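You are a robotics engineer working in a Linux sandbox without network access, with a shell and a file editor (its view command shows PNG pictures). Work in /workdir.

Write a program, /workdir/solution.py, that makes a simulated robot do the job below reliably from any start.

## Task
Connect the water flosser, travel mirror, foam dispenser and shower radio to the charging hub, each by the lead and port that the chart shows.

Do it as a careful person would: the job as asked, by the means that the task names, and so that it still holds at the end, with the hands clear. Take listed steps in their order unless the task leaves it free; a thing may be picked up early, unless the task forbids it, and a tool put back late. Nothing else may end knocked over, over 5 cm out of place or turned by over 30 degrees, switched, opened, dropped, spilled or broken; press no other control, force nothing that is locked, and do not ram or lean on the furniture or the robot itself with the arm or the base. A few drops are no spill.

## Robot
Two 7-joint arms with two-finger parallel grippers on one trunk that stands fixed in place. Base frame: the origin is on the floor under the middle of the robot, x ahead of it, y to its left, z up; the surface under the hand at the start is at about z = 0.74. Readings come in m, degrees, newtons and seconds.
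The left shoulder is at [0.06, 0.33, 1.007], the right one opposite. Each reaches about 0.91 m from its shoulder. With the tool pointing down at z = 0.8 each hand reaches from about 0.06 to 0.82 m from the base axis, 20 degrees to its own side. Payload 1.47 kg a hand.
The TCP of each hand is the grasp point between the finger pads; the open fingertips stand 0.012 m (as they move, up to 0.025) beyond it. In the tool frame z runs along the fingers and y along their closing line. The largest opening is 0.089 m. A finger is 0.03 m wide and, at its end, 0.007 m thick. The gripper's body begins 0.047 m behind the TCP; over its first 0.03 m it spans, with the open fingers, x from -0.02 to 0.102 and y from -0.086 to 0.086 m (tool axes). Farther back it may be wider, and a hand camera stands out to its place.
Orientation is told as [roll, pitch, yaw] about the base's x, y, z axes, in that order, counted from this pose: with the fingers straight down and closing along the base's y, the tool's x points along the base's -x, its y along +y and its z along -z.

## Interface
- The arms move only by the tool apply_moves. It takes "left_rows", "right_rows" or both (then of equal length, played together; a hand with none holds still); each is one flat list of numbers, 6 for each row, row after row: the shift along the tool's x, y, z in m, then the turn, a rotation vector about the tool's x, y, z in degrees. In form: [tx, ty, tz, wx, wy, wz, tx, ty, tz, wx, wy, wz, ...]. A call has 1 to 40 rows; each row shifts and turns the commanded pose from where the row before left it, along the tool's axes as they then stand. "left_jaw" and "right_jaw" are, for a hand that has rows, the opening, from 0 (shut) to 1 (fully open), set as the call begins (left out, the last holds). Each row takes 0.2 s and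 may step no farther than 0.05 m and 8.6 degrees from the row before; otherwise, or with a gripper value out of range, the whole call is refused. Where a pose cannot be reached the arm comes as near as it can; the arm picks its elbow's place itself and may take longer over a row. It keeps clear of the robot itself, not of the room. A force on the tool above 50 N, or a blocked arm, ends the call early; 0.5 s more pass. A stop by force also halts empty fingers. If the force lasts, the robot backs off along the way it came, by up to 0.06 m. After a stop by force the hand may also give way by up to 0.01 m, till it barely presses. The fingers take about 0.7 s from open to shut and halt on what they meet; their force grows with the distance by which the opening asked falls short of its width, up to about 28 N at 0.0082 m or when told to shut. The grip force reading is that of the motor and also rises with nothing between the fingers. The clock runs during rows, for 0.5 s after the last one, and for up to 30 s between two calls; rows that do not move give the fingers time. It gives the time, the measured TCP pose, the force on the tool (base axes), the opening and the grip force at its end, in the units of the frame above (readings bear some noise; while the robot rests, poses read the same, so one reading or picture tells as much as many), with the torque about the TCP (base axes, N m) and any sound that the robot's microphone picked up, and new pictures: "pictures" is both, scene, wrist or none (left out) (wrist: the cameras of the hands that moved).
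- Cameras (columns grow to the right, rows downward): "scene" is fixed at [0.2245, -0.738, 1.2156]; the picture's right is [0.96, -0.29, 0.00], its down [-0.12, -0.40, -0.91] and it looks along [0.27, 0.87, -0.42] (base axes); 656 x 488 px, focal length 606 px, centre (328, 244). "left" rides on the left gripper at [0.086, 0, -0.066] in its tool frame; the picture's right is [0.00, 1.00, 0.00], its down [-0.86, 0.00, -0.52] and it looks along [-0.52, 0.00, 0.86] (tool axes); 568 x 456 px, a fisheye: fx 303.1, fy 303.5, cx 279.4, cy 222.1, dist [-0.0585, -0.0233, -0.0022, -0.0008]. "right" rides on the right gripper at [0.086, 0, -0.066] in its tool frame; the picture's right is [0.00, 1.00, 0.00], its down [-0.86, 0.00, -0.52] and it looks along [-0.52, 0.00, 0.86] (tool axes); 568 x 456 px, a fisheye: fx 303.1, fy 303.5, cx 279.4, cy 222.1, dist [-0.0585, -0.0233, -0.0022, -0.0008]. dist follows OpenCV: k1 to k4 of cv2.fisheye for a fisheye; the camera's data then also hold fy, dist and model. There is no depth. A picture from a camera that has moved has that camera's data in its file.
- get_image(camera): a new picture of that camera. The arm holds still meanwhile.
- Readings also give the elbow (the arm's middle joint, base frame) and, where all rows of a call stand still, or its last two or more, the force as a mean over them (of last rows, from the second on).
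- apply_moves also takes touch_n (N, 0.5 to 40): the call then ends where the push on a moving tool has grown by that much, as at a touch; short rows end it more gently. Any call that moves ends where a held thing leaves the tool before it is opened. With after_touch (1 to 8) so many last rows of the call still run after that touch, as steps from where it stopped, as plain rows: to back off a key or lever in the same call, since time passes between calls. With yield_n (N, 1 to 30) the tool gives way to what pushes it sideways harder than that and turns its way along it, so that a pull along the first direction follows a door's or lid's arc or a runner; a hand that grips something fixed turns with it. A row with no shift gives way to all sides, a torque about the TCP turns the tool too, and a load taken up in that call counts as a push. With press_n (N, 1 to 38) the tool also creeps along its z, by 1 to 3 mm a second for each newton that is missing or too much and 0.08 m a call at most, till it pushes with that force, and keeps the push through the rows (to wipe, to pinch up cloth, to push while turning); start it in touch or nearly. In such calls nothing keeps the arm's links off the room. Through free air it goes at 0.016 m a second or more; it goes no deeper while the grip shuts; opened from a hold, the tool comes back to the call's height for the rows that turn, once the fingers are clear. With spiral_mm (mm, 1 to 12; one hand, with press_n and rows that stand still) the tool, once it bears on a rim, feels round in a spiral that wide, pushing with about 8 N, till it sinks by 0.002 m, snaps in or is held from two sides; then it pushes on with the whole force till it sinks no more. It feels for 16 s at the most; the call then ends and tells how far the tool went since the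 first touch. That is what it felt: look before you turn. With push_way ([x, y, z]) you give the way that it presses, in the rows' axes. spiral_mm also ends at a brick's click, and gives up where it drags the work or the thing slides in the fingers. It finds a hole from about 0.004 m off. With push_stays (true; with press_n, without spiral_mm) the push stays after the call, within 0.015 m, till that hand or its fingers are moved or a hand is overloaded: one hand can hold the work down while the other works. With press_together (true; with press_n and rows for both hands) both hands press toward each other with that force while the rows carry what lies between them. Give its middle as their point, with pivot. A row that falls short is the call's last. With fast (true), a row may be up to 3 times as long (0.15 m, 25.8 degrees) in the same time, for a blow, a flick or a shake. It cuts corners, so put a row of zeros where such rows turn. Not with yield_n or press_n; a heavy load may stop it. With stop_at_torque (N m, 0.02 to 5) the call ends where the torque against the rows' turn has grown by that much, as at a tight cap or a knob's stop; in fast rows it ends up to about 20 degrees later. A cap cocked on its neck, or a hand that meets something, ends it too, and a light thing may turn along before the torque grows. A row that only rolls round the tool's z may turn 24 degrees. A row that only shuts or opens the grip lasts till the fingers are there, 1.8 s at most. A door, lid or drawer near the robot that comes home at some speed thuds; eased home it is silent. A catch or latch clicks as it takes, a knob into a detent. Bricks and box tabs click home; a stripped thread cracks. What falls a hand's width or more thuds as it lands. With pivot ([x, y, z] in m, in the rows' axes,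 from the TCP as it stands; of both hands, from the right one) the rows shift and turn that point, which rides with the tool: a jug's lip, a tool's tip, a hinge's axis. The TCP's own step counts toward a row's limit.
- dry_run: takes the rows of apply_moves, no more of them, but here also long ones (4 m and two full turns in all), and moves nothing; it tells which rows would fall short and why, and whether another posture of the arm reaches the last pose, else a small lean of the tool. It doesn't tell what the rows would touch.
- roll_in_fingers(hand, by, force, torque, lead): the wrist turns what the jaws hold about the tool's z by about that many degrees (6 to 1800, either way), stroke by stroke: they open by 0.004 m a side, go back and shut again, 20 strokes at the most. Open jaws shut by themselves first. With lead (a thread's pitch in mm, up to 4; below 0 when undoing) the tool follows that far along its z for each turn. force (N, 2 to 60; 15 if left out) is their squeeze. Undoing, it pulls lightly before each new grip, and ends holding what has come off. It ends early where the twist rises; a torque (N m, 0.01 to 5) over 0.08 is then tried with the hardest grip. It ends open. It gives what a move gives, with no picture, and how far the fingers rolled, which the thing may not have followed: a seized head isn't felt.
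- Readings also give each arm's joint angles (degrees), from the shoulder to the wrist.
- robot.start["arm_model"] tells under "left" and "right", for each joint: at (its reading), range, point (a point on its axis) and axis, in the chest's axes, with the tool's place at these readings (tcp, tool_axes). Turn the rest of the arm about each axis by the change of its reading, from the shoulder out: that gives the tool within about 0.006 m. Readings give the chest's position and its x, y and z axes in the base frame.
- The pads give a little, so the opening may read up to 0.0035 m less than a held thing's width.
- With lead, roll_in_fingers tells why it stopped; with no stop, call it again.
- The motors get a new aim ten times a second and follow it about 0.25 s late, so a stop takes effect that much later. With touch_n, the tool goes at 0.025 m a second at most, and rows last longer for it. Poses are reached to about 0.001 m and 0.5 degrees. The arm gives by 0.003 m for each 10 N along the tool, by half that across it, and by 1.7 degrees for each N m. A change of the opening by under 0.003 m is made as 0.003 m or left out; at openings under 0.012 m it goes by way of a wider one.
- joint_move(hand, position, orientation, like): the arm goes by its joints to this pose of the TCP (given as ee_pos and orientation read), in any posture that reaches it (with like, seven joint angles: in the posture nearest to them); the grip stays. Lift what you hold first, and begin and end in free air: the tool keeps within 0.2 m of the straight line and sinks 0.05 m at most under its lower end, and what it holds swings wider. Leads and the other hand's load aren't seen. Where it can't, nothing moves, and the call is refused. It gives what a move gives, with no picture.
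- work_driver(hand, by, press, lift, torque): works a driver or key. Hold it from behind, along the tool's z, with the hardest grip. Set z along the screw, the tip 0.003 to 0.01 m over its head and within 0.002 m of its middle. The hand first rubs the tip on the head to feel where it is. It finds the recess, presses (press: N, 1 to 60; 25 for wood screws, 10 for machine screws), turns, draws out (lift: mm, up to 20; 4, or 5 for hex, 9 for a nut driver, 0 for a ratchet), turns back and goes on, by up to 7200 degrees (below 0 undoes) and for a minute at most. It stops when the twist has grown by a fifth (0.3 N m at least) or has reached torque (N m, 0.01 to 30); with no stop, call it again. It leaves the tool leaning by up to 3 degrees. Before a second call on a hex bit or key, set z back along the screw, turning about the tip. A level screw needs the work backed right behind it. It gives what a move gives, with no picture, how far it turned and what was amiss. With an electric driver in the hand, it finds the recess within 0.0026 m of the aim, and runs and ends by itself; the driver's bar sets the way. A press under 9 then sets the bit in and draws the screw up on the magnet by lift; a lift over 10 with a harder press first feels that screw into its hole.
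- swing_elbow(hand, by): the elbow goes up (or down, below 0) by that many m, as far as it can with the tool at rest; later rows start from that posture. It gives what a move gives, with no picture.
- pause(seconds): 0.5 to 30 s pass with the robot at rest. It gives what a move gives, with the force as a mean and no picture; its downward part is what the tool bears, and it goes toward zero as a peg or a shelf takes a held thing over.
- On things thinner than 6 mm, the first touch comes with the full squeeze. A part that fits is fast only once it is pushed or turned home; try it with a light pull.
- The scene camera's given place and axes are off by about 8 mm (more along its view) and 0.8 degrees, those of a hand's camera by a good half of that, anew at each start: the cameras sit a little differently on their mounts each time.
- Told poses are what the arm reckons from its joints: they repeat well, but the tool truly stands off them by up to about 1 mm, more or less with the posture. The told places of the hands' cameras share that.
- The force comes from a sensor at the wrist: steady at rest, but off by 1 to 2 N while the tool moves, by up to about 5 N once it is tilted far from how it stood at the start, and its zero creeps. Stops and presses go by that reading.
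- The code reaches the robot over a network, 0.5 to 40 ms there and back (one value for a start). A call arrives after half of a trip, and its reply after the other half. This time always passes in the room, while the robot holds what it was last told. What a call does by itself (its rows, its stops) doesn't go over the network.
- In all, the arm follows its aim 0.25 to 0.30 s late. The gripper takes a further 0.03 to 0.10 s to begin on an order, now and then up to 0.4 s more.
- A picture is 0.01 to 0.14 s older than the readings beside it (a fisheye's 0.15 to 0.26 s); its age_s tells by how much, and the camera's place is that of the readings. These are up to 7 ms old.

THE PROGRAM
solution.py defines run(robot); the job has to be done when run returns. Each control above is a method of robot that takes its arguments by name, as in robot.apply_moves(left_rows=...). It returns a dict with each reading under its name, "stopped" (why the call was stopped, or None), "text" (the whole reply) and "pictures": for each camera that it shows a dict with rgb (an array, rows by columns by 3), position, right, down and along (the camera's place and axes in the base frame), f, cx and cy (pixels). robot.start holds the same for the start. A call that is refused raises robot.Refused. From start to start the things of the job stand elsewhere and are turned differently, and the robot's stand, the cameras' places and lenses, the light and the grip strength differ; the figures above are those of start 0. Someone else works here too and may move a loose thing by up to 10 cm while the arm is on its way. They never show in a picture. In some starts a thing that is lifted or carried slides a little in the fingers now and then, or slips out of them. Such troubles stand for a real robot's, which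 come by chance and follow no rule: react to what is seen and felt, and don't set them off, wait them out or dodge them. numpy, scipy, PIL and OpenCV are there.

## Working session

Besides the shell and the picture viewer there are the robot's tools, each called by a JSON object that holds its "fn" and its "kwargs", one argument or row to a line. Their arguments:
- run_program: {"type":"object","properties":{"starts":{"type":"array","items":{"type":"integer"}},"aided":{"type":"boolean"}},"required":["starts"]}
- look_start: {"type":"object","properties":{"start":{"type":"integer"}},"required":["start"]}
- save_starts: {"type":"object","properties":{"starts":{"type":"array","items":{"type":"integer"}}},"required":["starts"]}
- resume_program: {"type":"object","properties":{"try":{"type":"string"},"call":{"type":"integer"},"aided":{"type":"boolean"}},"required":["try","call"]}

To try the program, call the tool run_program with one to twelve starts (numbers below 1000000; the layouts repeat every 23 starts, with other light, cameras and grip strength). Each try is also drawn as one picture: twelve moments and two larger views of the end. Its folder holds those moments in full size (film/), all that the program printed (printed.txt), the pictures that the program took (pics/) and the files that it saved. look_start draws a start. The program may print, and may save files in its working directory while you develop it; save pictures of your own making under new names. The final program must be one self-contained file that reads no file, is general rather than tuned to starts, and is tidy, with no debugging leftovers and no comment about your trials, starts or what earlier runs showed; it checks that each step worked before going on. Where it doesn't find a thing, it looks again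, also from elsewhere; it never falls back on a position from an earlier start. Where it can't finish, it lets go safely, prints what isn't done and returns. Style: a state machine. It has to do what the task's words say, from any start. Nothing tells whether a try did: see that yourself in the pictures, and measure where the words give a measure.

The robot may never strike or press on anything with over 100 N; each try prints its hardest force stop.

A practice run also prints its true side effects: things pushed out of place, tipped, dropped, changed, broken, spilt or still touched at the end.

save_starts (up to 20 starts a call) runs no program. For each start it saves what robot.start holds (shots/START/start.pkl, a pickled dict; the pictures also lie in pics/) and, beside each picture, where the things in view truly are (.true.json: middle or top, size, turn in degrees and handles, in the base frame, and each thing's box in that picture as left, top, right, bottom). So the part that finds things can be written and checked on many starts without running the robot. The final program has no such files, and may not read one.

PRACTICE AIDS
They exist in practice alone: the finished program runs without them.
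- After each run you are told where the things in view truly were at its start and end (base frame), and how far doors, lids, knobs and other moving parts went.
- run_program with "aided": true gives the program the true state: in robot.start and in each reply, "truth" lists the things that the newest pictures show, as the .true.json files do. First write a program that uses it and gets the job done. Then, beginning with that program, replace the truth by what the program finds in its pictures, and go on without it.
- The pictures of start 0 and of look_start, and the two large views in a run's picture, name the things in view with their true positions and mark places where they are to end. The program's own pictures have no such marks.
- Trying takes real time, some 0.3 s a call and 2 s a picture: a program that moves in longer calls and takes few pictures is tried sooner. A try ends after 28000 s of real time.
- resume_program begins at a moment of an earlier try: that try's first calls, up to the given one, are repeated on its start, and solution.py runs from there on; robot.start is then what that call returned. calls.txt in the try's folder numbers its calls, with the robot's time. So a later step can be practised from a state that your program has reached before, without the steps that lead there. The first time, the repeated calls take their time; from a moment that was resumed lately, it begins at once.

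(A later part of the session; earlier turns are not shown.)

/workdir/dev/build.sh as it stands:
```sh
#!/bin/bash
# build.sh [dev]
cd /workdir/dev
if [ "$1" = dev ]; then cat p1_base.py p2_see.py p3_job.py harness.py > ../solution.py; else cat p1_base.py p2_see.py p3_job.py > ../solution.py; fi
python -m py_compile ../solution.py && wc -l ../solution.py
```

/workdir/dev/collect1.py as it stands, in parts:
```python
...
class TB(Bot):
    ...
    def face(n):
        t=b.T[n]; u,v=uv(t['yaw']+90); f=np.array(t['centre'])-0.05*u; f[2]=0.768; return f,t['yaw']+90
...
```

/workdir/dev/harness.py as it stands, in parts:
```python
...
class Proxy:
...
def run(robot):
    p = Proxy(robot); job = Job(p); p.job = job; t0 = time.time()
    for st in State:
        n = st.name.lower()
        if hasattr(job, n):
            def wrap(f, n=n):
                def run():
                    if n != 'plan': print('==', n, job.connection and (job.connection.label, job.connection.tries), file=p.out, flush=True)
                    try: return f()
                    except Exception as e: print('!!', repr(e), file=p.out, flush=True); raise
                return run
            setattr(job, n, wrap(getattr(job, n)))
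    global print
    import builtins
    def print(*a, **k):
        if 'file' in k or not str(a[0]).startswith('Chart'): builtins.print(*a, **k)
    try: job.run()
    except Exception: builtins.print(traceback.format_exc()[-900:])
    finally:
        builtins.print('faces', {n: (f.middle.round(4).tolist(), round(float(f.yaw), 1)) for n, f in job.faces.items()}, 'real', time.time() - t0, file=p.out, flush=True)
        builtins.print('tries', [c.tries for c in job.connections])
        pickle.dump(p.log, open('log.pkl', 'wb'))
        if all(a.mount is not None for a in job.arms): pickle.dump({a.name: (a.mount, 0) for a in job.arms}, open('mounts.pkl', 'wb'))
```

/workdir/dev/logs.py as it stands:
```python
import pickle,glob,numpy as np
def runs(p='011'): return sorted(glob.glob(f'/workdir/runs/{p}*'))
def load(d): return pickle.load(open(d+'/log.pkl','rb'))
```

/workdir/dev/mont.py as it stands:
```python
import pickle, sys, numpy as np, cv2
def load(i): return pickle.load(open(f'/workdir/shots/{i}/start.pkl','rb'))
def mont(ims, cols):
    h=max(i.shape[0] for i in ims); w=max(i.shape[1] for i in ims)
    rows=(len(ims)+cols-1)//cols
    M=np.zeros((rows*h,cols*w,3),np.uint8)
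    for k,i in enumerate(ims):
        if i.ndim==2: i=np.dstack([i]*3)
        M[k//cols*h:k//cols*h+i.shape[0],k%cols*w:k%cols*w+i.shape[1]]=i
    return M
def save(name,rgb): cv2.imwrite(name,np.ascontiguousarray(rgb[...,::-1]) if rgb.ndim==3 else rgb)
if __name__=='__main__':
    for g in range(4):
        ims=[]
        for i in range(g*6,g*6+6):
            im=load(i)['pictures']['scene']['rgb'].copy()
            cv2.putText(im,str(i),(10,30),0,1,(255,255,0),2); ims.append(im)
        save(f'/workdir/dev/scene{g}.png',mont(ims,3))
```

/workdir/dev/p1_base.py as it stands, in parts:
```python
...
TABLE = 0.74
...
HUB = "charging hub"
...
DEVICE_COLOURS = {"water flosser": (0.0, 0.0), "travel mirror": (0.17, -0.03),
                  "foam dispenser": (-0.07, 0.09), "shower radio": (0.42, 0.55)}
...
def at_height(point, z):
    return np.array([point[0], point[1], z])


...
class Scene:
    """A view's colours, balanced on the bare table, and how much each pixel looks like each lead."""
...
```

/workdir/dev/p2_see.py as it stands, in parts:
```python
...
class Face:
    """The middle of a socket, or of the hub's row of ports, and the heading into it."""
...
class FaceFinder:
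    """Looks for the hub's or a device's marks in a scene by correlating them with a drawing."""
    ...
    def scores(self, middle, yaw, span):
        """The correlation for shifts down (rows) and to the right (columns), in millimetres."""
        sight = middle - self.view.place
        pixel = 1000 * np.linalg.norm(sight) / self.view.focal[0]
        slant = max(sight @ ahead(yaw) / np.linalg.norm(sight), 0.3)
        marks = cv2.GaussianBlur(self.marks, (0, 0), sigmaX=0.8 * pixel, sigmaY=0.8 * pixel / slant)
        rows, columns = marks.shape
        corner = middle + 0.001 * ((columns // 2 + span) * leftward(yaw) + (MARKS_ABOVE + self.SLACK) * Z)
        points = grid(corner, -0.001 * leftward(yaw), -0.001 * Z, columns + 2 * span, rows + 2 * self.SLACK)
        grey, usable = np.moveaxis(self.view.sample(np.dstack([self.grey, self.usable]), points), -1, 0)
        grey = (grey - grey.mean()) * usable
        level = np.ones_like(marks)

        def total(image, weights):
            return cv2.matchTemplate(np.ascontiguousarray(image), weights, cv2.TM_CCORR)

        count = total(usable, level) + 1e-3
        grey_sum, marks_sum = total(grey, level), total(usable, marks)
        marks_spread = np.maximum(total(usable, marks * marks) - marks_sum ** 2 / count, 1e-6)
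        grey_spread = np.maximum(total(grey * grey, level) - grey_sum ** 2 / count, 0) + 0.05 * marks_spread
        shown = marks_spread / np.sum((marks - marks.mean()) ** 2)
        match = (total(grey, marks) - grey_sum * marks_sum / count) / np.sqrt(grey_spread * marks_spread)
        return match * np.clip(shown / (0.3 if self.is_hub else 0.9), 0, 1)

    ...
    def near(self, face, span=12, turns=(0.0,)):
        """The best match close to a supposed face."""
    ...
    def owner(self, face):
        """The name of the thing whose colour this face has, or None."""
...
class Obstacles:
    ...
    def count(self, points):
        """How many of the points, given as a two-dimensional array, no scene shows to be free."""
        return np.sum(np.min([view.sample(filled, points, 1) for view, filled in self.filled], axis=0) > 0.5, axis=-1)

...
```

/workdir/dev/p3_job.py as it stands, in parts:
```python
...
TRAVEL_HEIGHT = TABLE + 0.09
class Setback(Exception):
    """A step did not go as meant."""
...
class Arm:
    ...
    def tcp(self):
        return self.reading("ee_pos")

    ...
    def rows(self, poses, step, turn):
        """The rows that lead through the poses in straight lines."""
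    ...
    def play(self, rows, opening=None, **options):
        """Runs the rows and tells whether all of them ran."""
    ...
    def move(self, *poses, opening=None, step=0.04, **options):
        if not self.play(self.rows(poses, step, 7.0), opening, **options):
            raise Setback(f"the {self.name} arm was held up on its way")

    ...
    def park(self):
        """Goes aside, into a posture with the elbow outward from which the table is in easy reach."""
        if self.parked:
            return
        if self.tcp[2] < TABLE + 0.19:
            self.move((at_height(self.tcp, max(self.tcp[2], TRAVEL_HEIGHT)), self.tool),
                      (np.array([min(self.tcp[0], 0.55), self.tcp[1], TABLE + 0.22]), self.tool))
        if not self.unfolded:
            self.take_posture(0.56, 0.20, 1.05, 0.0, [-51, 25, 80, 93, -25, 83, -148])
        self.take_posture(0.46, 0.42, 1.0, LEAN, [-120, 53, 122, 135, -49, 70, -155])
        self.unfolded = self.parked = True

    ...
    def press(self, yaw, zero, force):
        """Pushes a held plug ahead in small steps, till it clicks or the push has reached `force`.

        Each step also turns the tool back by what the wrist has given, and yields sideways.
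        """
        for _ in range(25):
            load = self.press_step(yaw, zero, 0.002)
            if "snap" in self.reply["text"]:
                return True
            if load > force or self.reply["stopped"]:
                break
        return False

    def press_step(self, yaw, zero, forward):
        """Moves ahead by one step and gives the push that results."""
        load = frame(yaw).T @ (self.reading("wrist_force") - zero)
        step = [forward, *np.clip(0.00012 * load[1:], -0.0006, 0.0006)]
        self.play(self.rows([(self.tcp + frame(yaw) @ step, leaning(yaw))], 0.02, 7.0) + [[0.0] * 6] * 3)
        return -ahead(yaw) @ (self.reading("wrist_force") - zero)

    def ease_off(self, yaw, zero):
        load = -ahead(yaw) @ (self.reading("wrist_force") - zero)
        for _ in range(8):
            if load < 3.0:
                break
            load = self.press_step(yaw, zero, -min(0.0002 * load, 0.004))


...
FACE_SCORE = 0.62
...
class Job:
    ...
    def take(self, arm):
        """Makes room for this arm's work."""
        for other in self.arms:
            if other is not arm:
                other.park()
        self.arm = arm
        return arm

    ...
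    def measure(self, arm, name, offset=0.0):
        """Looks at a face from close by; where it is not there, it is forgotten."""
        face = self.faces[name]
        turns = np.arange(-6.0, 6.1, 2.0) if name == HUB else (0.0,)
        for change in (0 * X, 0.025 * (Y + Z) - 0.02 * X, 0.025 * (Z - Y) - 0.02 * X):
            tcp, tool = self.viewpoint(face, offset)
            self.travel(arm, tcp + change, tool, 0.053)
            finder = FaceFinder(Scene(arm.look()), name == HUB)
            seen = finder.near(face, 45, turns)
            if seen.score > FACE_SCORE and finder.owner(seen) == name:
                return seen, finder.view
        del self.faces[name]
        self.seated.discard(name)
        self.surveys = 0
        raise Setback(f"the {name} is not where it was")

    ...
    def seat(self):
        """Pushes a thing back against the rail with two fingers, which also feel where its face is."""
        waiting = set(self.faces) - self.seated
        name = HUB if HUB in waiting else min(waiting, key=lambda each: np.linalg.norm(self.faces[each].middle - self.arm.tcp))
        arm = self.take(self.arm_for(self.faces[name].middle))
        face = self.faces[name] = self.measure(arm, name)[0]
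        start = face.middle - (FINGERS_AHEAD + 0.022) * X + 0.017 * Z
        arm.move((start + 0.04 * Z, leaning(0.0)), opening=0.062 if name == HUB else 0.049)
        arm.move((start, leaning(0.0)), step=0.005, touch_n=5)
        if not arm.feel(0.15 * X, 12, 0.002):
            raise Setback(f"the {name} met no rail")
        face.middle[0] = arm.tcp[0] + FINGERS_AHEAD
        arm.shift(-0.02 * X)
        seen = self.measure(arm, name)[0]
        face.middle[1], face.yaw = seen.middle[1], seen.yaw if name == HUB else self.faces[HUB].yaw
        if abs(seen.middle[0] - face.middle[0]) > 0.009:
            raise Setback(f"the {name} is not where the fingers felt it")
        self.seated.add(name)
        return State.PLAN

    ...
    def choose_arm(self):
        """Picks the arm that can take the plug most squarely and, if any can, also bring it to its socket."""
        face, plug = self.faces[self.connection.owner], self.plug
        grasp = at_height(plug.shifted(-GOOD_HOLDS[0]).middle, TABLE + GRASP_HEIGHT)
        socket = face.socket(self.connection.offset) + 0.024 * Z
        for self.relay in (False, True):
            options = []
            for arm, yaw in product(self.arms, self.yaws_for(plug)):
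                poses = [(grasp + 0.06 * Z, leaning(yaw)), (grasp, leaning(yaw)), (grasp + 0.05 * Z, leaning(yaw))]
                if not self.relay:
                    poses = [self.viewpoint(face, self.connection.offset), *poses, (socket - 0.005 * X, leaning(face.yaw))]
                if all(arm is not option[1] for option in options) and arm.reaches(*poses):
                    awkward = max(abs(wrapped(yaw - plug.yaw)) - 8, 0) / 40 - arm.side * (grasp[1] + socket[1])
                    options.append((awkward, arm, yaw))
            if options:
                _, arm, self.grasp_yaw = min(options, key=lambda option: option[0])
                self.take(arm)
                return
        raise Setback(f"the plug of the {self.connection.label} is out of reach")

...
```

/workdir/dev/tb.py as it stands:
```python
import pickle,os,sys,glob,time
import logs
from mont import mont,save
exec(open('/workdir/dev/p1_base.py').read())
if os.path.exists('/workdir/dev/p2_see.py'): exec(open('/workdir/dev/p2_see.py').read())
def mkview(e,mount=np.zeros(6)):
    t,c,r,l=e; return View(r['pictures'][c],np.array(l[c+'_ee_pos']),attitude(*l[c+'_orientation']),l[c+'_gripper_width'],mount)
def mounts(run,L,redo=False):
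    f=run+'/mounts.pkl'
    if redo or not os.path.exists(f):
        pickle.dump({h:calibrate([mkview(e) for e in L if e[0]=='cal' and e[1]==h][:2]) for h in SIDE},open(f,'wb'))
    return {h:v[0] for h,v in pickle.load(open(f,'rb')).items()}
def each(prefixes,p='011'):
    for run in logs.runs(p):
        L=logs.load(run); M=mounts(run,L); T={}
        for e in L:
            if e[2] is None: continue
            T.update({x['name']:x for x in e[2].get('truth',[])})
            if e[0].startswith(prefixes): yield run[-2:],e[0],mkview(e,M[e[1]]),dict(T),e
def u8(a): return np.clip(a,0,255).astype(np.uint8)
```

```bash
cd /workdir/runs; sed -n 20,62p 012_start24/out.txt | cut -c1-230
```

```text
27.9 survey.travel.move l [0.4708, 0.28, 0.9444] [0.2, -35.1, 0.0] F [0.5, 0.6, 0.4] w 0.0885  
29.2 survey.rest l [0.4708, 0.2797, 0.9449] [0.2, -35.2, -0.1] F [0.4, 0.5, 0.3] w 0.0885  
   PIC 4 survey left None
33.0 survey.travel.move l [0.5486, 0.0504, 0.9454] [0.0, -35.0, 0.0] F [0.3, 0.8, 0.3] w 0.0885  
34.4 survey.rest l [0.5487, 0.0506, 0.9454] [-0.1, -35.0, 0.0] F [0.1, 0.9, 0.2] w 0.0885  
   PIC 5 survey left None
37.9 survey.take.park.take_posture l [0.4599, 0.4201, 1.0] [0.2, -15.1, 0.0] F [0.1, 0.7, 0.1] w 0.0885  
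40.3 survey.travel.move r [0.5485, -0.2797, 0.9452] [0.4, -34.9, -0.3] F [-0.4, 0.1, 0.0] w 0.0889  
41.7 survey.rest r [0.5485, -0.2798, 0.9452] [0.4, -35.0, -0.4] F [-0.5, 0.1, 0.0] w 0.0889  
   PIC 6 survey right None
44.4 survey.travel.move r [0.5475, -0.0502, 0.9451] [0.1, -35.1, 0.1] F [-0.4, 0.3, -0.2] w 0.0889  
45.8 survey.rest r [0.5474, -0.0501, 0.9451] [0.1, -35.1, 0.0] F [-0.2, 0.1, 0.0] w 0.0889  
   PIC 7 survey right None
== read_chart None
49.4 read_chart.take.park.take_posture r [0.46, -0.4199, 0.9999] [0.0, -15.0, 0.0] F [-0.1, 0.3, -0.3] w 0.0889  
52.4 read_chart.travel.move l [0.5978, 0.0543, 1.0] [-0.6, -57.9, 0.2] F [0.4, 0.6, 0.5] w 0.0885  
53.7 read_chart.rest l [0.598, 0.055, 1.0011] [-0.7, -57.8, 0.4] F [0.4, 1.1, 0.2] w 0.0885  
   PIC 8 read_chart left None
== seat None
56.9 seat.measure.travel.move l [0.6691, 0.0561, 0.8424] [0.3, -15.0, 0.1] F [-0.1, 0.7, 0.4] w 0.053  
58.3 seat.measure.rest l [0.6694, 0.0561, 0.8428] [0.3, -15.2, 0.1] F [0.0, 0.6, 0.4] w 0.053  
   PIC 9 seat.measure left None
59.8 seat.move l [0.6761, 0.0553, 0.8254] [-0.1, -15.0, 0.2] F [0.3, 0.6, 0.2] w 0.0624  
62.1 seat.move l [0.6758, 0.0551, 0.7852] [-0.1, -15.0, -0.3] F [0.3, 0.3, 0.4] w 0.0624  
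66.0 seat.feel l [0.7003, 0.0543, 0.7839] [-0.1, -14.7, 0.1] F [-0.1, 0.6, -0.4] w 0.062 stopped in row 17 (left hand): the force on the tool changed by as much as was asked; the  
66.8 seat.shift.move l [0.6805, 0.0557, 0.7848] [-0.2, -14.9, 0.1] F [0.2, 0.8, 0.2] w 0.062  
67.7 seat.measure.travel.move l [0.6806, 0.0545, 0.8301] [-0.2, -14.8, 0.0] F [0.1, 0.5, 0.2] w 0.062  
68.9 seat.measure.travel.move l [0.6694, 0.054, 0.8434] [0.2, -15.0, -0.1] F [0.0, 0.3, 0.3] w 0.053  
70.3 seat.measure.rest l [0.6695, 0.0549, 0.8431] [0.2, -15.0, -0.1] F [0.4, 0.7, 0.3] w 0.053  
   PIC 10 seat.measure left None
== seat None
72.3 seat.measure.travel.move l [0.6657, 0.2152, 0.8432] [0.2, -15.0, -0.1] F [0.2, 0.3, 0.2] w 0.053  
73.7 seat.measure.rest l [0.6654, 0.215, 0.8429] [0.2, -15.0, -0.1] F [0.2, 0.4, 0.3] w 0.053  
   PIC 11 seat.measure left None
75.0 seat.move l [0.6709, 0.2145, 0.8252] [-0.3, -14.9, 0.0] F [-0.1, 0.8, 0.4] w 0.0491  
77.4 seat.move l [0.6721, 0.214, 0.7853] [0.2, -15.1, 0.0] F [0.1, 0.6, 0.4] w 0.0491  
81.3 seat.feel l [0.6998, 0.2137, 0.7854] [0.2, -14.9, -0.1] F [-0.4, 0.2, 0.4] w 0.0491 stopped in row 17 (left hand): the force on the tool changed by as much as was asked; the  
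82.1 seat.shift.move l [0.6794, 0.2149, 0.7854] [0.0, -15.4, -0.1] F [0.4, 0.4, 0.4] w 0.0491  
83.0 seat.measure.travel.move l [0.6798, 0.2145, 0.8295] [0.0, -15.3, -0.1] F [0.1, 0.7, -0.1] w 0.0491  
84.2 seat.measure.travel.move l [0.6695, 0.2133, 0.8439] [0.1, -14.8, -0.2] F [-0.1, 0.8, 0.5] w 0.053  
85.6 seat.measure.rest l [0.6693, 0.2136, 0.8438] [0.1, -14.9, -0.1] F [-0.3, 0.8, 0.3] w 0.053  
   PIC 12 seat.measure left None
== seat None
```

View /workdir/runs/012_start26/film.png

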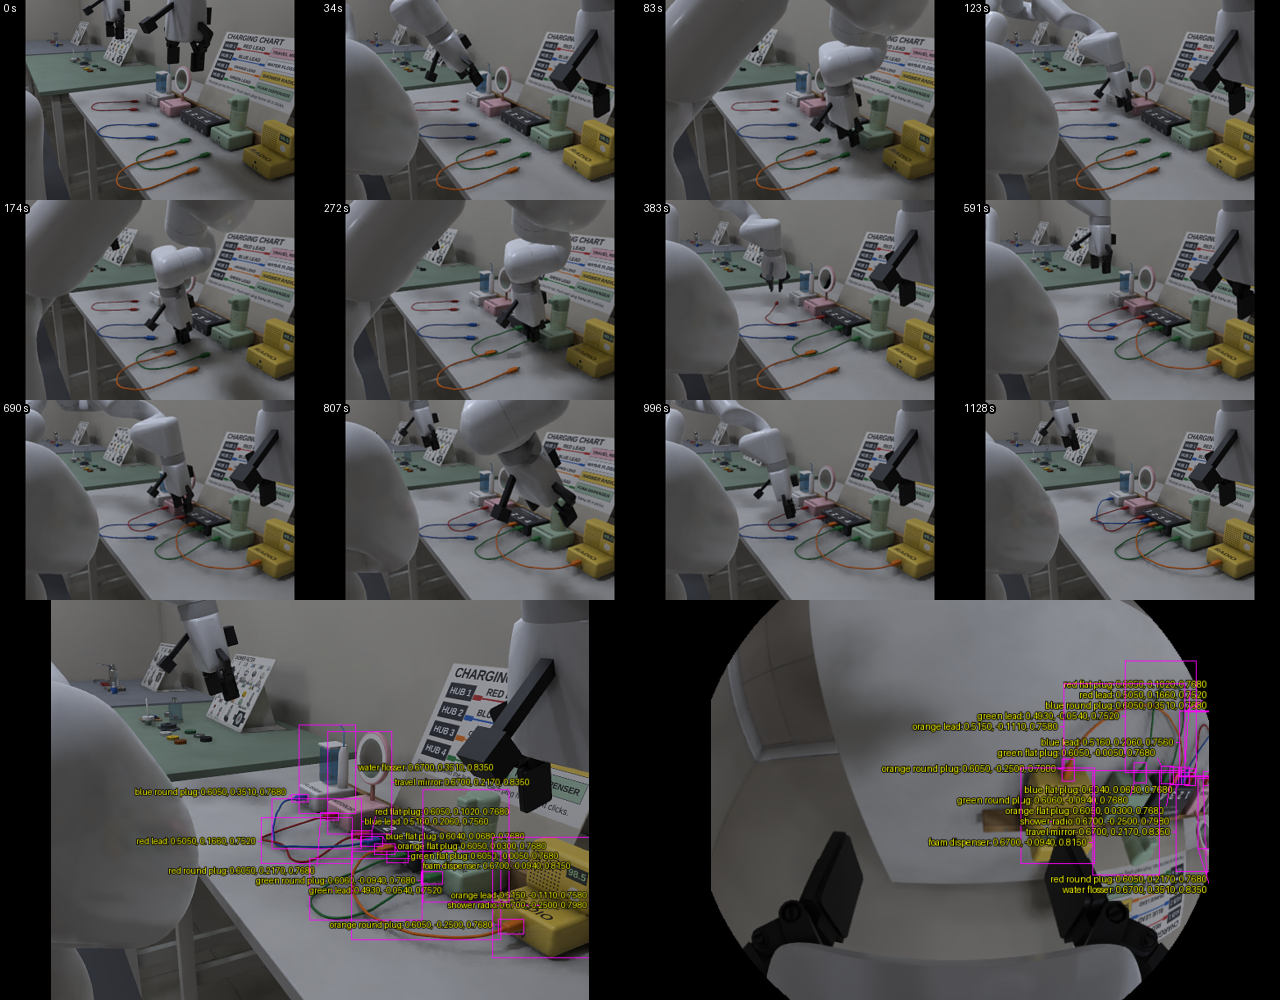

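```bash
cd /workdir/runs; sed -n 63,72p 012_start24/out.txt | cut -c1-300; tail -1 012_start24/out.txt | rev | cut -c1-30 | rev;  tail -1 012_start26/out.txt | cut -c1-400; grep -n '^==\|^!!' 012_start26/out.txt | cut -c1-60 | tr '\n' ';' | sed 's/ lead to//g; s/ None//g' | cut -c1-3500
```

```text
87.3 seat.measure.travel.move l [0.6477, 0.3066, 0.8429] [0.8, -15.1, 0.7] F [0.2, 0.1, 0.6] w 0.053  ['left hand out of reach, approached as far as the arm can: row 5 (row 5: joint 3, 7 at its end (1 is at the sho']
!! Setback('the left arm was held up on its way')
== seat None
88.3 seat.measure.travel.move l [0.6481, 0.3157, 0.8432] [1.3, -15.3, 1.1] F [0.5, 0.6, 0.1] w 0.053  ['left hand out of reach, approached as far as the arm can: row 2 (row 2: joint 1, 3, 7 at its end (1 is at the ']
!! Setback('the left arm was held up on its way')
== seat None
89.3 seat.measure.travel.move l [0.648, 0.3204, 0.8431] [2.0, -15.0, 0.9] F [0.2, 0.8, 0.2] w 0.053  ['left hand out of reach, approached as far as the arm can: row 2 (row 2: joint 1, 3, 7 at its end (1 is at the ']
!! Setback('the left arm was held up on its way')
== seat None
90.2 seat.measure.travel.move l [0.6476, 0.3228, 0.8434] [2.0, -15.0, 0.9] F [0.3, 0.4, 0.6] w 0.053  ['left hand out of reach, approached as far as the arm can: row 2 (row 2: joint 1, 3, 7 at its end (1 is at the ']
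faces {'water flosser': ([0.6197, 0.3507, 0.768], 0.0), 'travel mirror': ([0.6196, 0.2167, 0.768], 0.0), 'foam dispenser': ([0.6194, -0.0926, 0.768], 0.0), 'shower radio': ([0.6196, -0.25, 0.768], 0.0), 'charging hub': ([0.6204, 0.049, 0.768], 0.2)} real 1577.7140979766846
1:== prepare;18:== survey;33:== read_chart;38:== seat;50:== seat;64:== seat;76:== seat;90:== seat;102:== take_stock;112:== aim ('green port 4', 1);116:== grasp ('green port 4', 1);128:== carry ('green port 4', 1);133:== insert ('green port 4', 1);155:== take_stock ('green port 4', 1);167:== aim ('green the foam dispenser', 1);171:== grasp ('green the foam dispenser', 1);183:== carry ('green the foam dispenser', 1);188:== insert ('green the foam dispenser', 1);208:== take_stock ('green the foam dispenser', 1);223:== aim ('red port 1', 1);227:== grasp ('red port 1', 1);239:== carry ('red port 1', 1);245:== insert ('red port 1', 1);265:== take_stock ('red port 1', 1);283:== aim ('red the travel mirror', 1);287:== grasp ('red the travel mirror', 1);299:== carry ('red the travel mirror', 1);305:== insert ('red the travel mirror', 1);324:== take_stock ('red the travel mirror', 1);334:== aim ('orange port 3', 1);338:== grasp ('orange port 3', 1);350:== carry ('orange port 3', 1);356:== insert ('orange port 3', 1);385:== take_stock ('orange port 3', 1);403:== aim ('orange the shower radio', 1);407:== grasp ('orange the shower radio', 1);419:== carry ('orange the shower radio', 1);425:== insert ('orange the shower radio', 1);441:== take_stock ('orange the shower radio', 1);451:== aim ('blue port 2', 1);461:!! Setback('the charging hub is not where it was');462:== survey ('blue port 2', 1);476:== seat ('blue port 2', 1);501:!! Setback('the charging hub is not where it was');502:== survey ('blue port 2', 1);516:==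 seat ('blue port 2', 1);541:== take_stock ('blue port 2', 1);551:== aim ('blue port 2', 2);561:!! Setback('the charging hub is not where it was');562:== survey ('blue port 2', 2);576:== seat ('blue port 2', 2);601:!! Setback('the charging hub is not where it was');602:== survey ('blue port 2', 2);616:== seat ('blue port 2', 2);641:== take_stock ('blue port 2', 2);651:== aim ('blue port 2', 3);661:!! Setback('the charging hub is not where it was');662:== survey ('blue port 2', 3);676:== seat ('blue port 2', 3);701:!! Setback('the charging hub is not where it was');702:== survey ('blue port 2', 3);716:== seat ('blue port 2', 3);738:== take_stock ('blue port 2', 3);753:== aim ('blue the water flosser', 1);757:== grasp ('blue the water flosser', 1);769:== carry ('blue the water flosser', 1);775:== insert ('blue the water flosser', 1);792:== take_stock ('blue the water flosser', 1);802:== aim ('blue port 2', 4);809:== grasp ('blue port 2', 4);821:== carry ('blue port 2', 4);826:== insert ('blue port 2', 4);842:== take_stock ('blue port 2', 4);851:== finish ('blue port 2', 4);bash: rev: command not found
bash: rev: command not found
```

```bash
cd /workdir/runs; awk '/^== take_stock/{n++} n==1' 012_start26/out.txt | cut -c1-190 | sed 's/green flat//; s/the force on the tool changed.*/TOUCH/' | head -70
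```

```text
== take_stock None
144.6 take_stock.look_over_table.park.move l [0.5503, 0.3443, 0.9598] [0.1, -15.2, 0.2] F [0.4, -0.1, 0.7] w 0.0527  
145.9 take_stock.look_over_table.park.take_posture l [0.4599, 0.42, 1.0002] [0.1, -15.2, -0.1] F [0.5, 0.1, 0.5] w 0.0527  
147.7 take_stock.look_over_table.move l [0.5004, 0.2212, 0.94] [0.1, 0.3, 0.3] F [0.4, 0.6, 0.5] w 0.0887  
149.1 take_stock.look_over_table.rest l [0.5005, 0.2203, 0.9404] [0.0, 0.1, 0.2] F [0.7, 0.1, 0.7] w 0.0887  
   PIC 19 take_stock.look_over_table left None
150.9 take_stock.look_over_table.move r [0.4996, -0.2201, 0.9399] [-0.2, 0.0, 0.2] F [-0.7, -0.2, 0.5] w 0.0887  
152.3 take_stock.look_over_table.rest r [0.4992, -0.2197, 0.9398] [0.0, -0.2, 0.3] F [-0.6, 0.0, 0.5] w 0.0887  
   PIC 20 take_stock.look_over_table right None
156.2 take_stock.choose_arm.take.park.take_posture  l [0.4604, 0.4198, 1.0001] [-0.1, -15.0, -0.3] F [0.3, 0.0, 0.5] w 0.0887  
== aim ('green lead to port 4', 1)
159.0 aim.measure_seated.measure.travel.move  r [0.5701, -0.0043, 0.8424] [0.0, -14.7, -0.2] F [-0.5, 0.0, 0.2] w 0.0527  
160.4 aim.measure_seated.measure.rest  r [0.5701, -0.0048, 0.8422] [0.0, -14.7, -0.2] F [-0.5, -0.1, 0.1] w 0.0527  
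   PIC 21 aim.measure_seated.measure  right ([0.538, -0.022, 0.745], 0.0, 90)
== grasp ('green lead to port 4', 1)
163.1 grasp.travel.move  r [0.5273, -0.023, 0.8299] [-0.1, -14.8, 1.1] F [-0.4, 0.1, 0.3] w 0.0289  
164.5 grasp.rest  r [0.5273, -0.0229, 0.83] [-0.1, -14.8, 1.1] F [-0.4, 0.1, 0.4] w 0.0289  
   PIC 22 grasp  right ([0.538, -0.022, 0.745], 0.0, 90)
165.3 grasp.move  r [0.5275, -0.0214, 0.8046] [0.1, -15.2, 0.0] F [-0.5, 0.3, 0.1] w 0.0289  
166.7 grasp.settle  r [0.5273, -0.0228, 0.8041] [-0.1, -15.3, 0.0] F [-0.5, 0.0, 0.3] w 0.0289  
168.9 grasp.feel  r [0.5272, -0.0231, 0.7751] [-0.1, -15.3, 0.0] F [-0.4, 0.1, 0.3] w 0.0289  
171.4 grasp.feel  r [0.5276, -0.0232, 0.768] [-0.1, -15.2, 0.0] F [-0.5, -0.2, 0.6] w 0.0289 stopped in row 10 (right hand): TOUCH
172.2 grasp.shift.move  r [0.5275, -0.0233, 0.7691] [-0.1, -15.3, 0.0] F [-0.4, 0.0, 0.2] w 0.0289  
173.6 grasp.rest  r [0.5275, -0.0234, 0.7691] [-0.1, -15.3, 0.0] F [-0.4, 0.1, 0.3] w 0.0173  
174.9 grasp.holds_well.rest  r [0.5275, -0.0234, 0.7691] [-0.1, -15.3, 0.0] F [-0.5, -0.2, 0.2] w 0.0173  
   PIC 23 grasp.holds_well  right ([0.538, -0.024, 0.745], 0.0, 90)
== carry ('green lead to port 4', 1)
181.0 carry.move  r [0.5783, -0.0049, 0.7917] [0.2, -14.8, -0.1] F [-0.4, 0.1, 0.2] w 0.0167  
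182.4 carry.settle  r [0.5783, -0.0049, 0.7919] [0.2, -14.8, -0.1] F [-0.5, 0.0, 0.3] w 0.0167  
183.8 carry.holds_well.rest  r [0.5783, -0.0049, 0.7919] [0.2, -14.8, -0.1] F [-0.5, 0.0, 0.2] w 0.0167  
   PIC 24 carry.holds_well  right ([0.589, -0.005, 0.768], 0.0, 90)
== insert ('green lead to port 4', 1)
185.2 insert.press.press_step  r [0.5793, -0.0044, 0.7919] [-0.1, -15.2, 0.0] F [-0.7, 0.0, 0.3] w 0.0167  
186.6 insert.press.press_step  r [0.5815, -0.0048, 0.7921] [-0.1, -15.2, 0.0] F [-0.5, 0.1, -0.1] w 0.0167  
188.0 insert.press.press_step  r [0.5838, -0.0044, 0.7921] [-0.3, -14.6, 0.1] F [-0.3, -0.2, 0.0] w 0.0167  
189.3 insert.press.press_step  r [0.5861, -0.0044, 0.7925] [0.1, -14.8, -0.1] F [-1.6, -0.6, 1.1] w 0.0167  
190.7 insert.press.press_step  r [0.5869, -0.0042, 0.7924] [-0.2, -15.1, 0.0] F [-3.6, -0.5, 1.0] w 0.0167  
192.1 insert.press.press_step  r [0.5874, -0.0041, 0.7922] [0.2, -15.1, 0.0] F [-5.3, -0.7, 1.6] w 0.0167  
193.5 insert.press.press_step  r [0.5881, -0.0043, 0.7925] [0.1, -14.8, 0.2] F [-8.7, -1.4, 2.2] w 0.0167  
194.9 insert.press.press_step  r [0.5891, -0.0041, 0.7924] [0.0, -14.7, 0.1] F [-10.1, -2.7, 2.9] w 0.0167  
196.2 insert.press.press_step  r [0.5894, -0.004, 0.7921] [-0.3, -15.1, 0.2] F [-13.0, -2.1, 2.3] w 0.0167  
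197.6 insert.press.press_step  r [0.5907, -0.0037, 0.7927] [-0.1, -14.6, -0.2] F [-14.3, -3.2, 3.8] w 0.0167  
199.0 insert.press.press_step  r [0.5906, -0.0038, 0.7925] [0.0, -14.9, 0.1] F [-17.4, -3.4, 3.0] w 0.0167  
200.4 insert.press.press_step  r [0.5907, -0.0039, 0.7926] [0.0, -14.7, 0.2] F [-19.9, -3.6, 3.9] w 0.0167  
201.8 insert.press.press_step  r [0.5944, -0.0042, 0.7922] [0.2, -15.0, 0.0] F [-16.0, -2.0, 2.3] w 0.0167  ['heard: snap']
203.1 insert.ease_off.press_step  r [0.5944, -0.0043, 0.7922] [0.2, -15.3, 0.1] F [-8.2, 2.1, -1.9] w 0.0167  
204.5 insert.ease_off.press_step  r [0.5943, -0.0043, 0.7921] [0.2, -15.3, 0.0] F [-6.9, 2.1, -2.2] w 0.0167  
205.9 insert.ease_off.press_step  r [0.5944, -0.0044, 0.7922] [0.0, -15.2, 0.0] F [-3.8, 2.7, -2.1] w 0.0167  
207.3 insert.ease_off.press_step  r [0.5944, -0.0044, 0.7922] [-0.1, -15.2, 0.0] F [-3.7, 2.9, -2.2] w 0.0167  
208.7 insert.ease_off.press_step  r [0.5945, -0.0044, 0.7923] [0.0, -15.0, -0.1] F [-3.8, 1.3, -1.5] w 0.0167  
210.1 insert.ease_off.press_step  r [0.5944, -0.0044, 0.7923] [0.1, -15.1, -0.2] F [-1.8, 2.7, -1.7] w 0.0167  
211.2 insert.let_go.rest  r [0.5961, -0.006, 0.7933] [-0.2, -15.5, -0.6] F [-0.5, 0.1, 0.2] w 0.0258  
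212.4 insert.let_go.shift.move  r [0.5955, -0.0054, 0.8241] [-0.2, -15.5, -0.6] F [-0.7, 0.0, 0.4] w 0.0258  
```

```bash
cd /workdir/dev; sed -n 451,461p ../runs/012_start26/out.txt | grep PIC | cut -c1-80; cat > t4.py <<'EOF'
from tb import *
ims=[]
for k,t,v,T,e in each(('aim',),'012_start26'):
    if 'flat' not in t: continue
    f=FaceFinder(Scene(v),True); s=f.near(Face(np.array([0.6204,0.049,0.768]),0.2),45,np.arange(-6,6.1,2)); s2=f.near(Face(np.array([0.6204,0.049,0.768]),0.2),8)
    print(t[-12:],e[1],s.middle.round(4),round(s.yaw,1),round(s.score,2),f.owner(s),'|',s2.middle.round(4),round(s2.score,2),f.owner(s2))
    if len(ims)<6: ims.append(cv2.resize(u8(v.rgb[60:300,100:460]*1.4),None,fx=1.3,fy=1.3))
save('a.png',mont(ims,3))
EOF
python t4.py
```

```text
   PIC 57 aim.measure_seated.measure blue flat left ([0.452, 0.046, 0.745], -31.
   PIC 58 aim.measure_seated.measure blue flat left ([0.452, 0.046, 0.745], -31.
   PIC 59 aim.measure_seated.measure blue flat left ([0.452, 0.046, 0.745], -31.
e green flat right [0.6192 0.0491 0.768 ] 0.2 0.67 charging hub | [0.6192 0.0491 0.768 ] 0.67 charging hub
ure red flat left [0.6206 0.0495 0.768 ] 0.2 0.69 charging hub | [0.6206 0.0495 0.768 ] 0.69 charging hub
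 orange flat right [0.6192 0.0494 0.768 ] -0.3 0.76 charging hub | [0.6192 0.0494 0.768 ] 0.76 charging hub
re blue flat left [0.6202 0.0489 0.768 ] -0.3 0.58 charging hub | [0.6203 0.0489 0.768 ] 0.58 charging hub
re blue flat left [0.62  0.049 0.768] 0.2 0.58 charging hub | [0.62  0.049 0.768] 0.58 charging hub
re blue flat left [0.6193 0.0486 0.768 ] -2.3 0.56 charging hub | [0.6201 0.0486 0.768 ] 0.56 charging hub
re blue flat left [0.6202 0.0489 0.768 ] 0.2 0.6 charging hub | [0.6202 0.0489 0.768 ] 0.6 charging hub
re blue flat left [0.62   0.0491 0.768 ] -0.3 0.59 charging hub | [0.6201 0.0491 0.768 ] 0.59 charging hub
re blue flat left [0.6192 0.0488 0.768 ] -3.8 0.6 charging hub | [0.6205 0.0488 0.768 ] 0.61 charging hub
re blue flat left [0.6203 0.0487 0.768 ] -0.3 0.56 charging hub | [0.6204 0.0487 0.768 ] 0.56 charging hub
re blue flat left [0.6201 0.0489 0.768 ] 0.2 0.6 charging hub | [0.6201 0.0489 0.768 ] 0.6 charging hub
re blue flat left [0.6193 0.0488 0.768 ] -2.3 0.6 charging hub | [0.6201 0.0488 0.768 ] 0.6 charging hub
re blue flat left [0.6203 0.0487 0.768 ] 0.2 0.57 charging hub | [0.6203 0.0487 0.768 ] 0.57 charging hub
re blue flat left [0.62   0.0491 0.768 ] 0.2 0.65 charging hub | [0.62   0.0491 0.768 ] 0.65 charging hub
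```

View /workdir/dev/a.png

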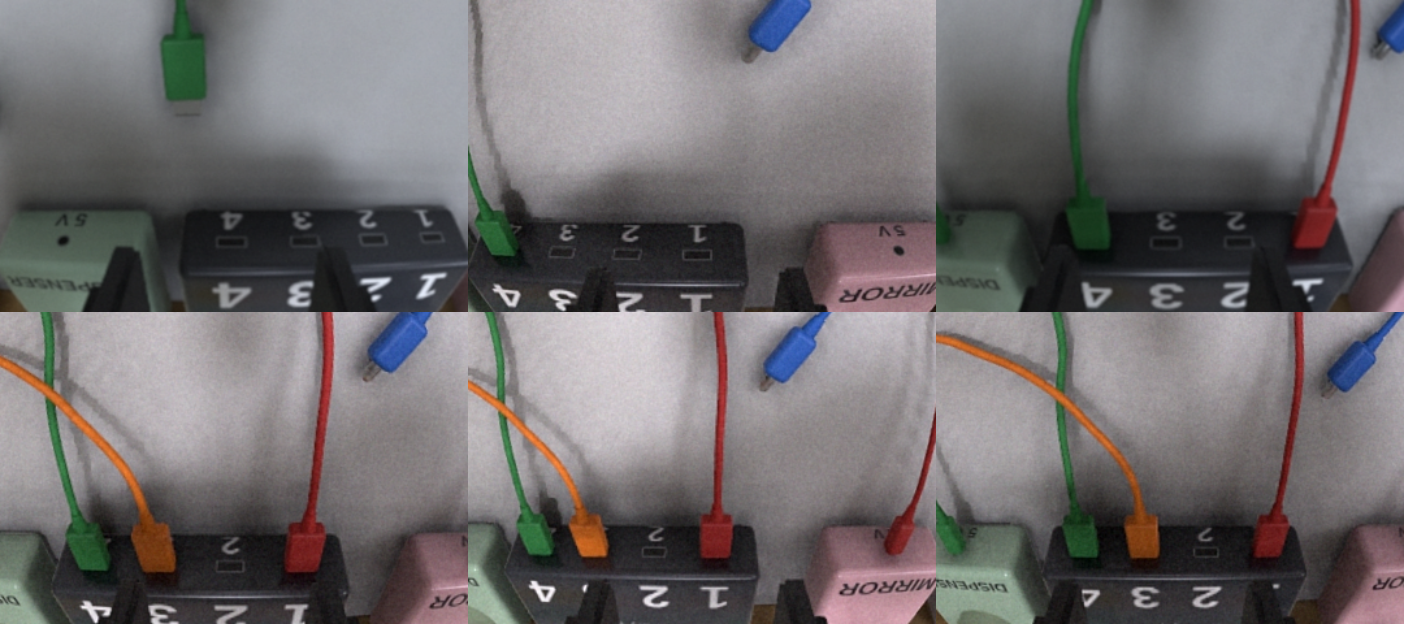

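```bash
cd /workdir/dev; python - <<'EOF'
s=open('p3_job.py').read()
def rep(a,b,n=1):
    global s
    assert s.count(a)>=1,a
    s=s.replace(a,b)
rep('''            self.move((at_height(self.tcp, max(self.tcp[2], TRAVEL_HEIGHT)), self.tool),
                      (np.array([min(self.tcp[0], 0.55), self.tcp[1], TABLE + 0.22]), self.tool))
''','''            self.play(self.rows([(at_height(self.tcp, max(self.tcp[2], TRAVEL_HEIGHT)), self.tool),
                                 (np.array([min(self.tcp[0], 0.53), self.tcp[1], TABLE + 0.22]), self.tool)], 0.04, 7.0))
        if self.tcp[2] < TRAVEL_HEIGHT + 0.02:
            raise Setback(f"the {self.name} hand could not be lifted clear")
''')
rep("self.press_step(yaw, zero, 0.002)","self.press_step(yaw, zero, 0.003)")
rep("for _ in range(25):\n            load","for _ in range(18):\n            load")
rep("0.00012 * load[1:], -0.0006, 0.0006","0.00018 * load[1:], -0.0008, 0.0008")
rep("-min(0.0002 * load, 0.004)","-min(0.0004 * load, 0.008)")
rep('''        """Makes room for this arm's work."""
        for other in self.arms:
            if other is not arm:
                other.park()
        self.arm = arm
''','''        """Sets both arms aside, so that this one starts its work from a good posture."""
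        for each in self.arms:
            each.park()
        self.arm = arm
''')
rep('''                _, arm, self.grasp_yaw = min(options, key=lambda option: option[0])
                self.take(arm)
                return
''','''                _, self.arm, self.grasp_yaw = min(options, key=lambda option: option[0])
                next(arm for arm in self.arms if arm is not self.arm).park()
                return
''')
rep('''        turns = np.arange(-6.0, 6.1, 2.0) if name == HUB else (0.0,)
''','''        bare = not any(each.entered for each in self.connections if each.owner == name)
        turns = np.arange(-6.0, 6.1, 2.0) if name == HUB and bare else (0.0,)
''')
rep('''            if seen.score > FACE_SCORE and finder.owner(seen) == name:
''','''            as_expected = np.all(np.abs(seen.middle - face.middle) < [0.009, 0.005, 1.0])
            if seen.score > (0.45 if as_expected else FACE_SCORE) and finder.owner(seen) == name:
''')
rep('''        waiting = set(self.faces) - self.seated
        name = HUB if HUB in waiting else min(waiting, key=lambda each: np.linalg.norm(self.faces[each].middle - self.arm.tcp))
''','''        name = next(each for each in (HUB, *DEVICE_COLOURS) if each in self.faces and each not in self.seated)
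''')
open('p3_job.py','w').write(s)
s=open('p2_see.py').read()
rep("(0.3 if self.is_hub else 0.9)","(0.22 if self.is_hub else 0.9)")
open('p2_see.py','w').write(s)
s=open('harness.py').read()
rep("        if 'file' in k or not str(a[0]).startswith('Chart'): builtins.print(*a, **k)","        if 'file' in k or not str(a[0]).startswith('Chart') and (job.setbacks < 5 or not str(a[0]).startswith('Setback')): builtins.print(*a, **k)")
rep("builtins.print('tries', [c.tries for c in job.connections])","builtins.print('tries', [c.tries for c in job.connections], 'setbacks', job.setbacks, 'real', round(time.time() - t0))")
open('harness.py','w').write(s)
EOF
./build.sh dev; cat > st.sh <<'EOF'
#!/bin/bash
# st.sh run : compact state list
grep -n '^==\|^!!' /workdir/runs/$1*/out.txt | grep -v 'take_stock\|== aim\|== carry' | sed "s/ lead to//g; s/ None//g; s/the //g; s/== //; s/[(')]//g; s/Setback//; s/foam \|travel \|shower \|water //" | cut -c1-70 | tr '\n' ';'; echo
EOF
chmod +x st.sh
```

```text
1234 ../solution.py
```

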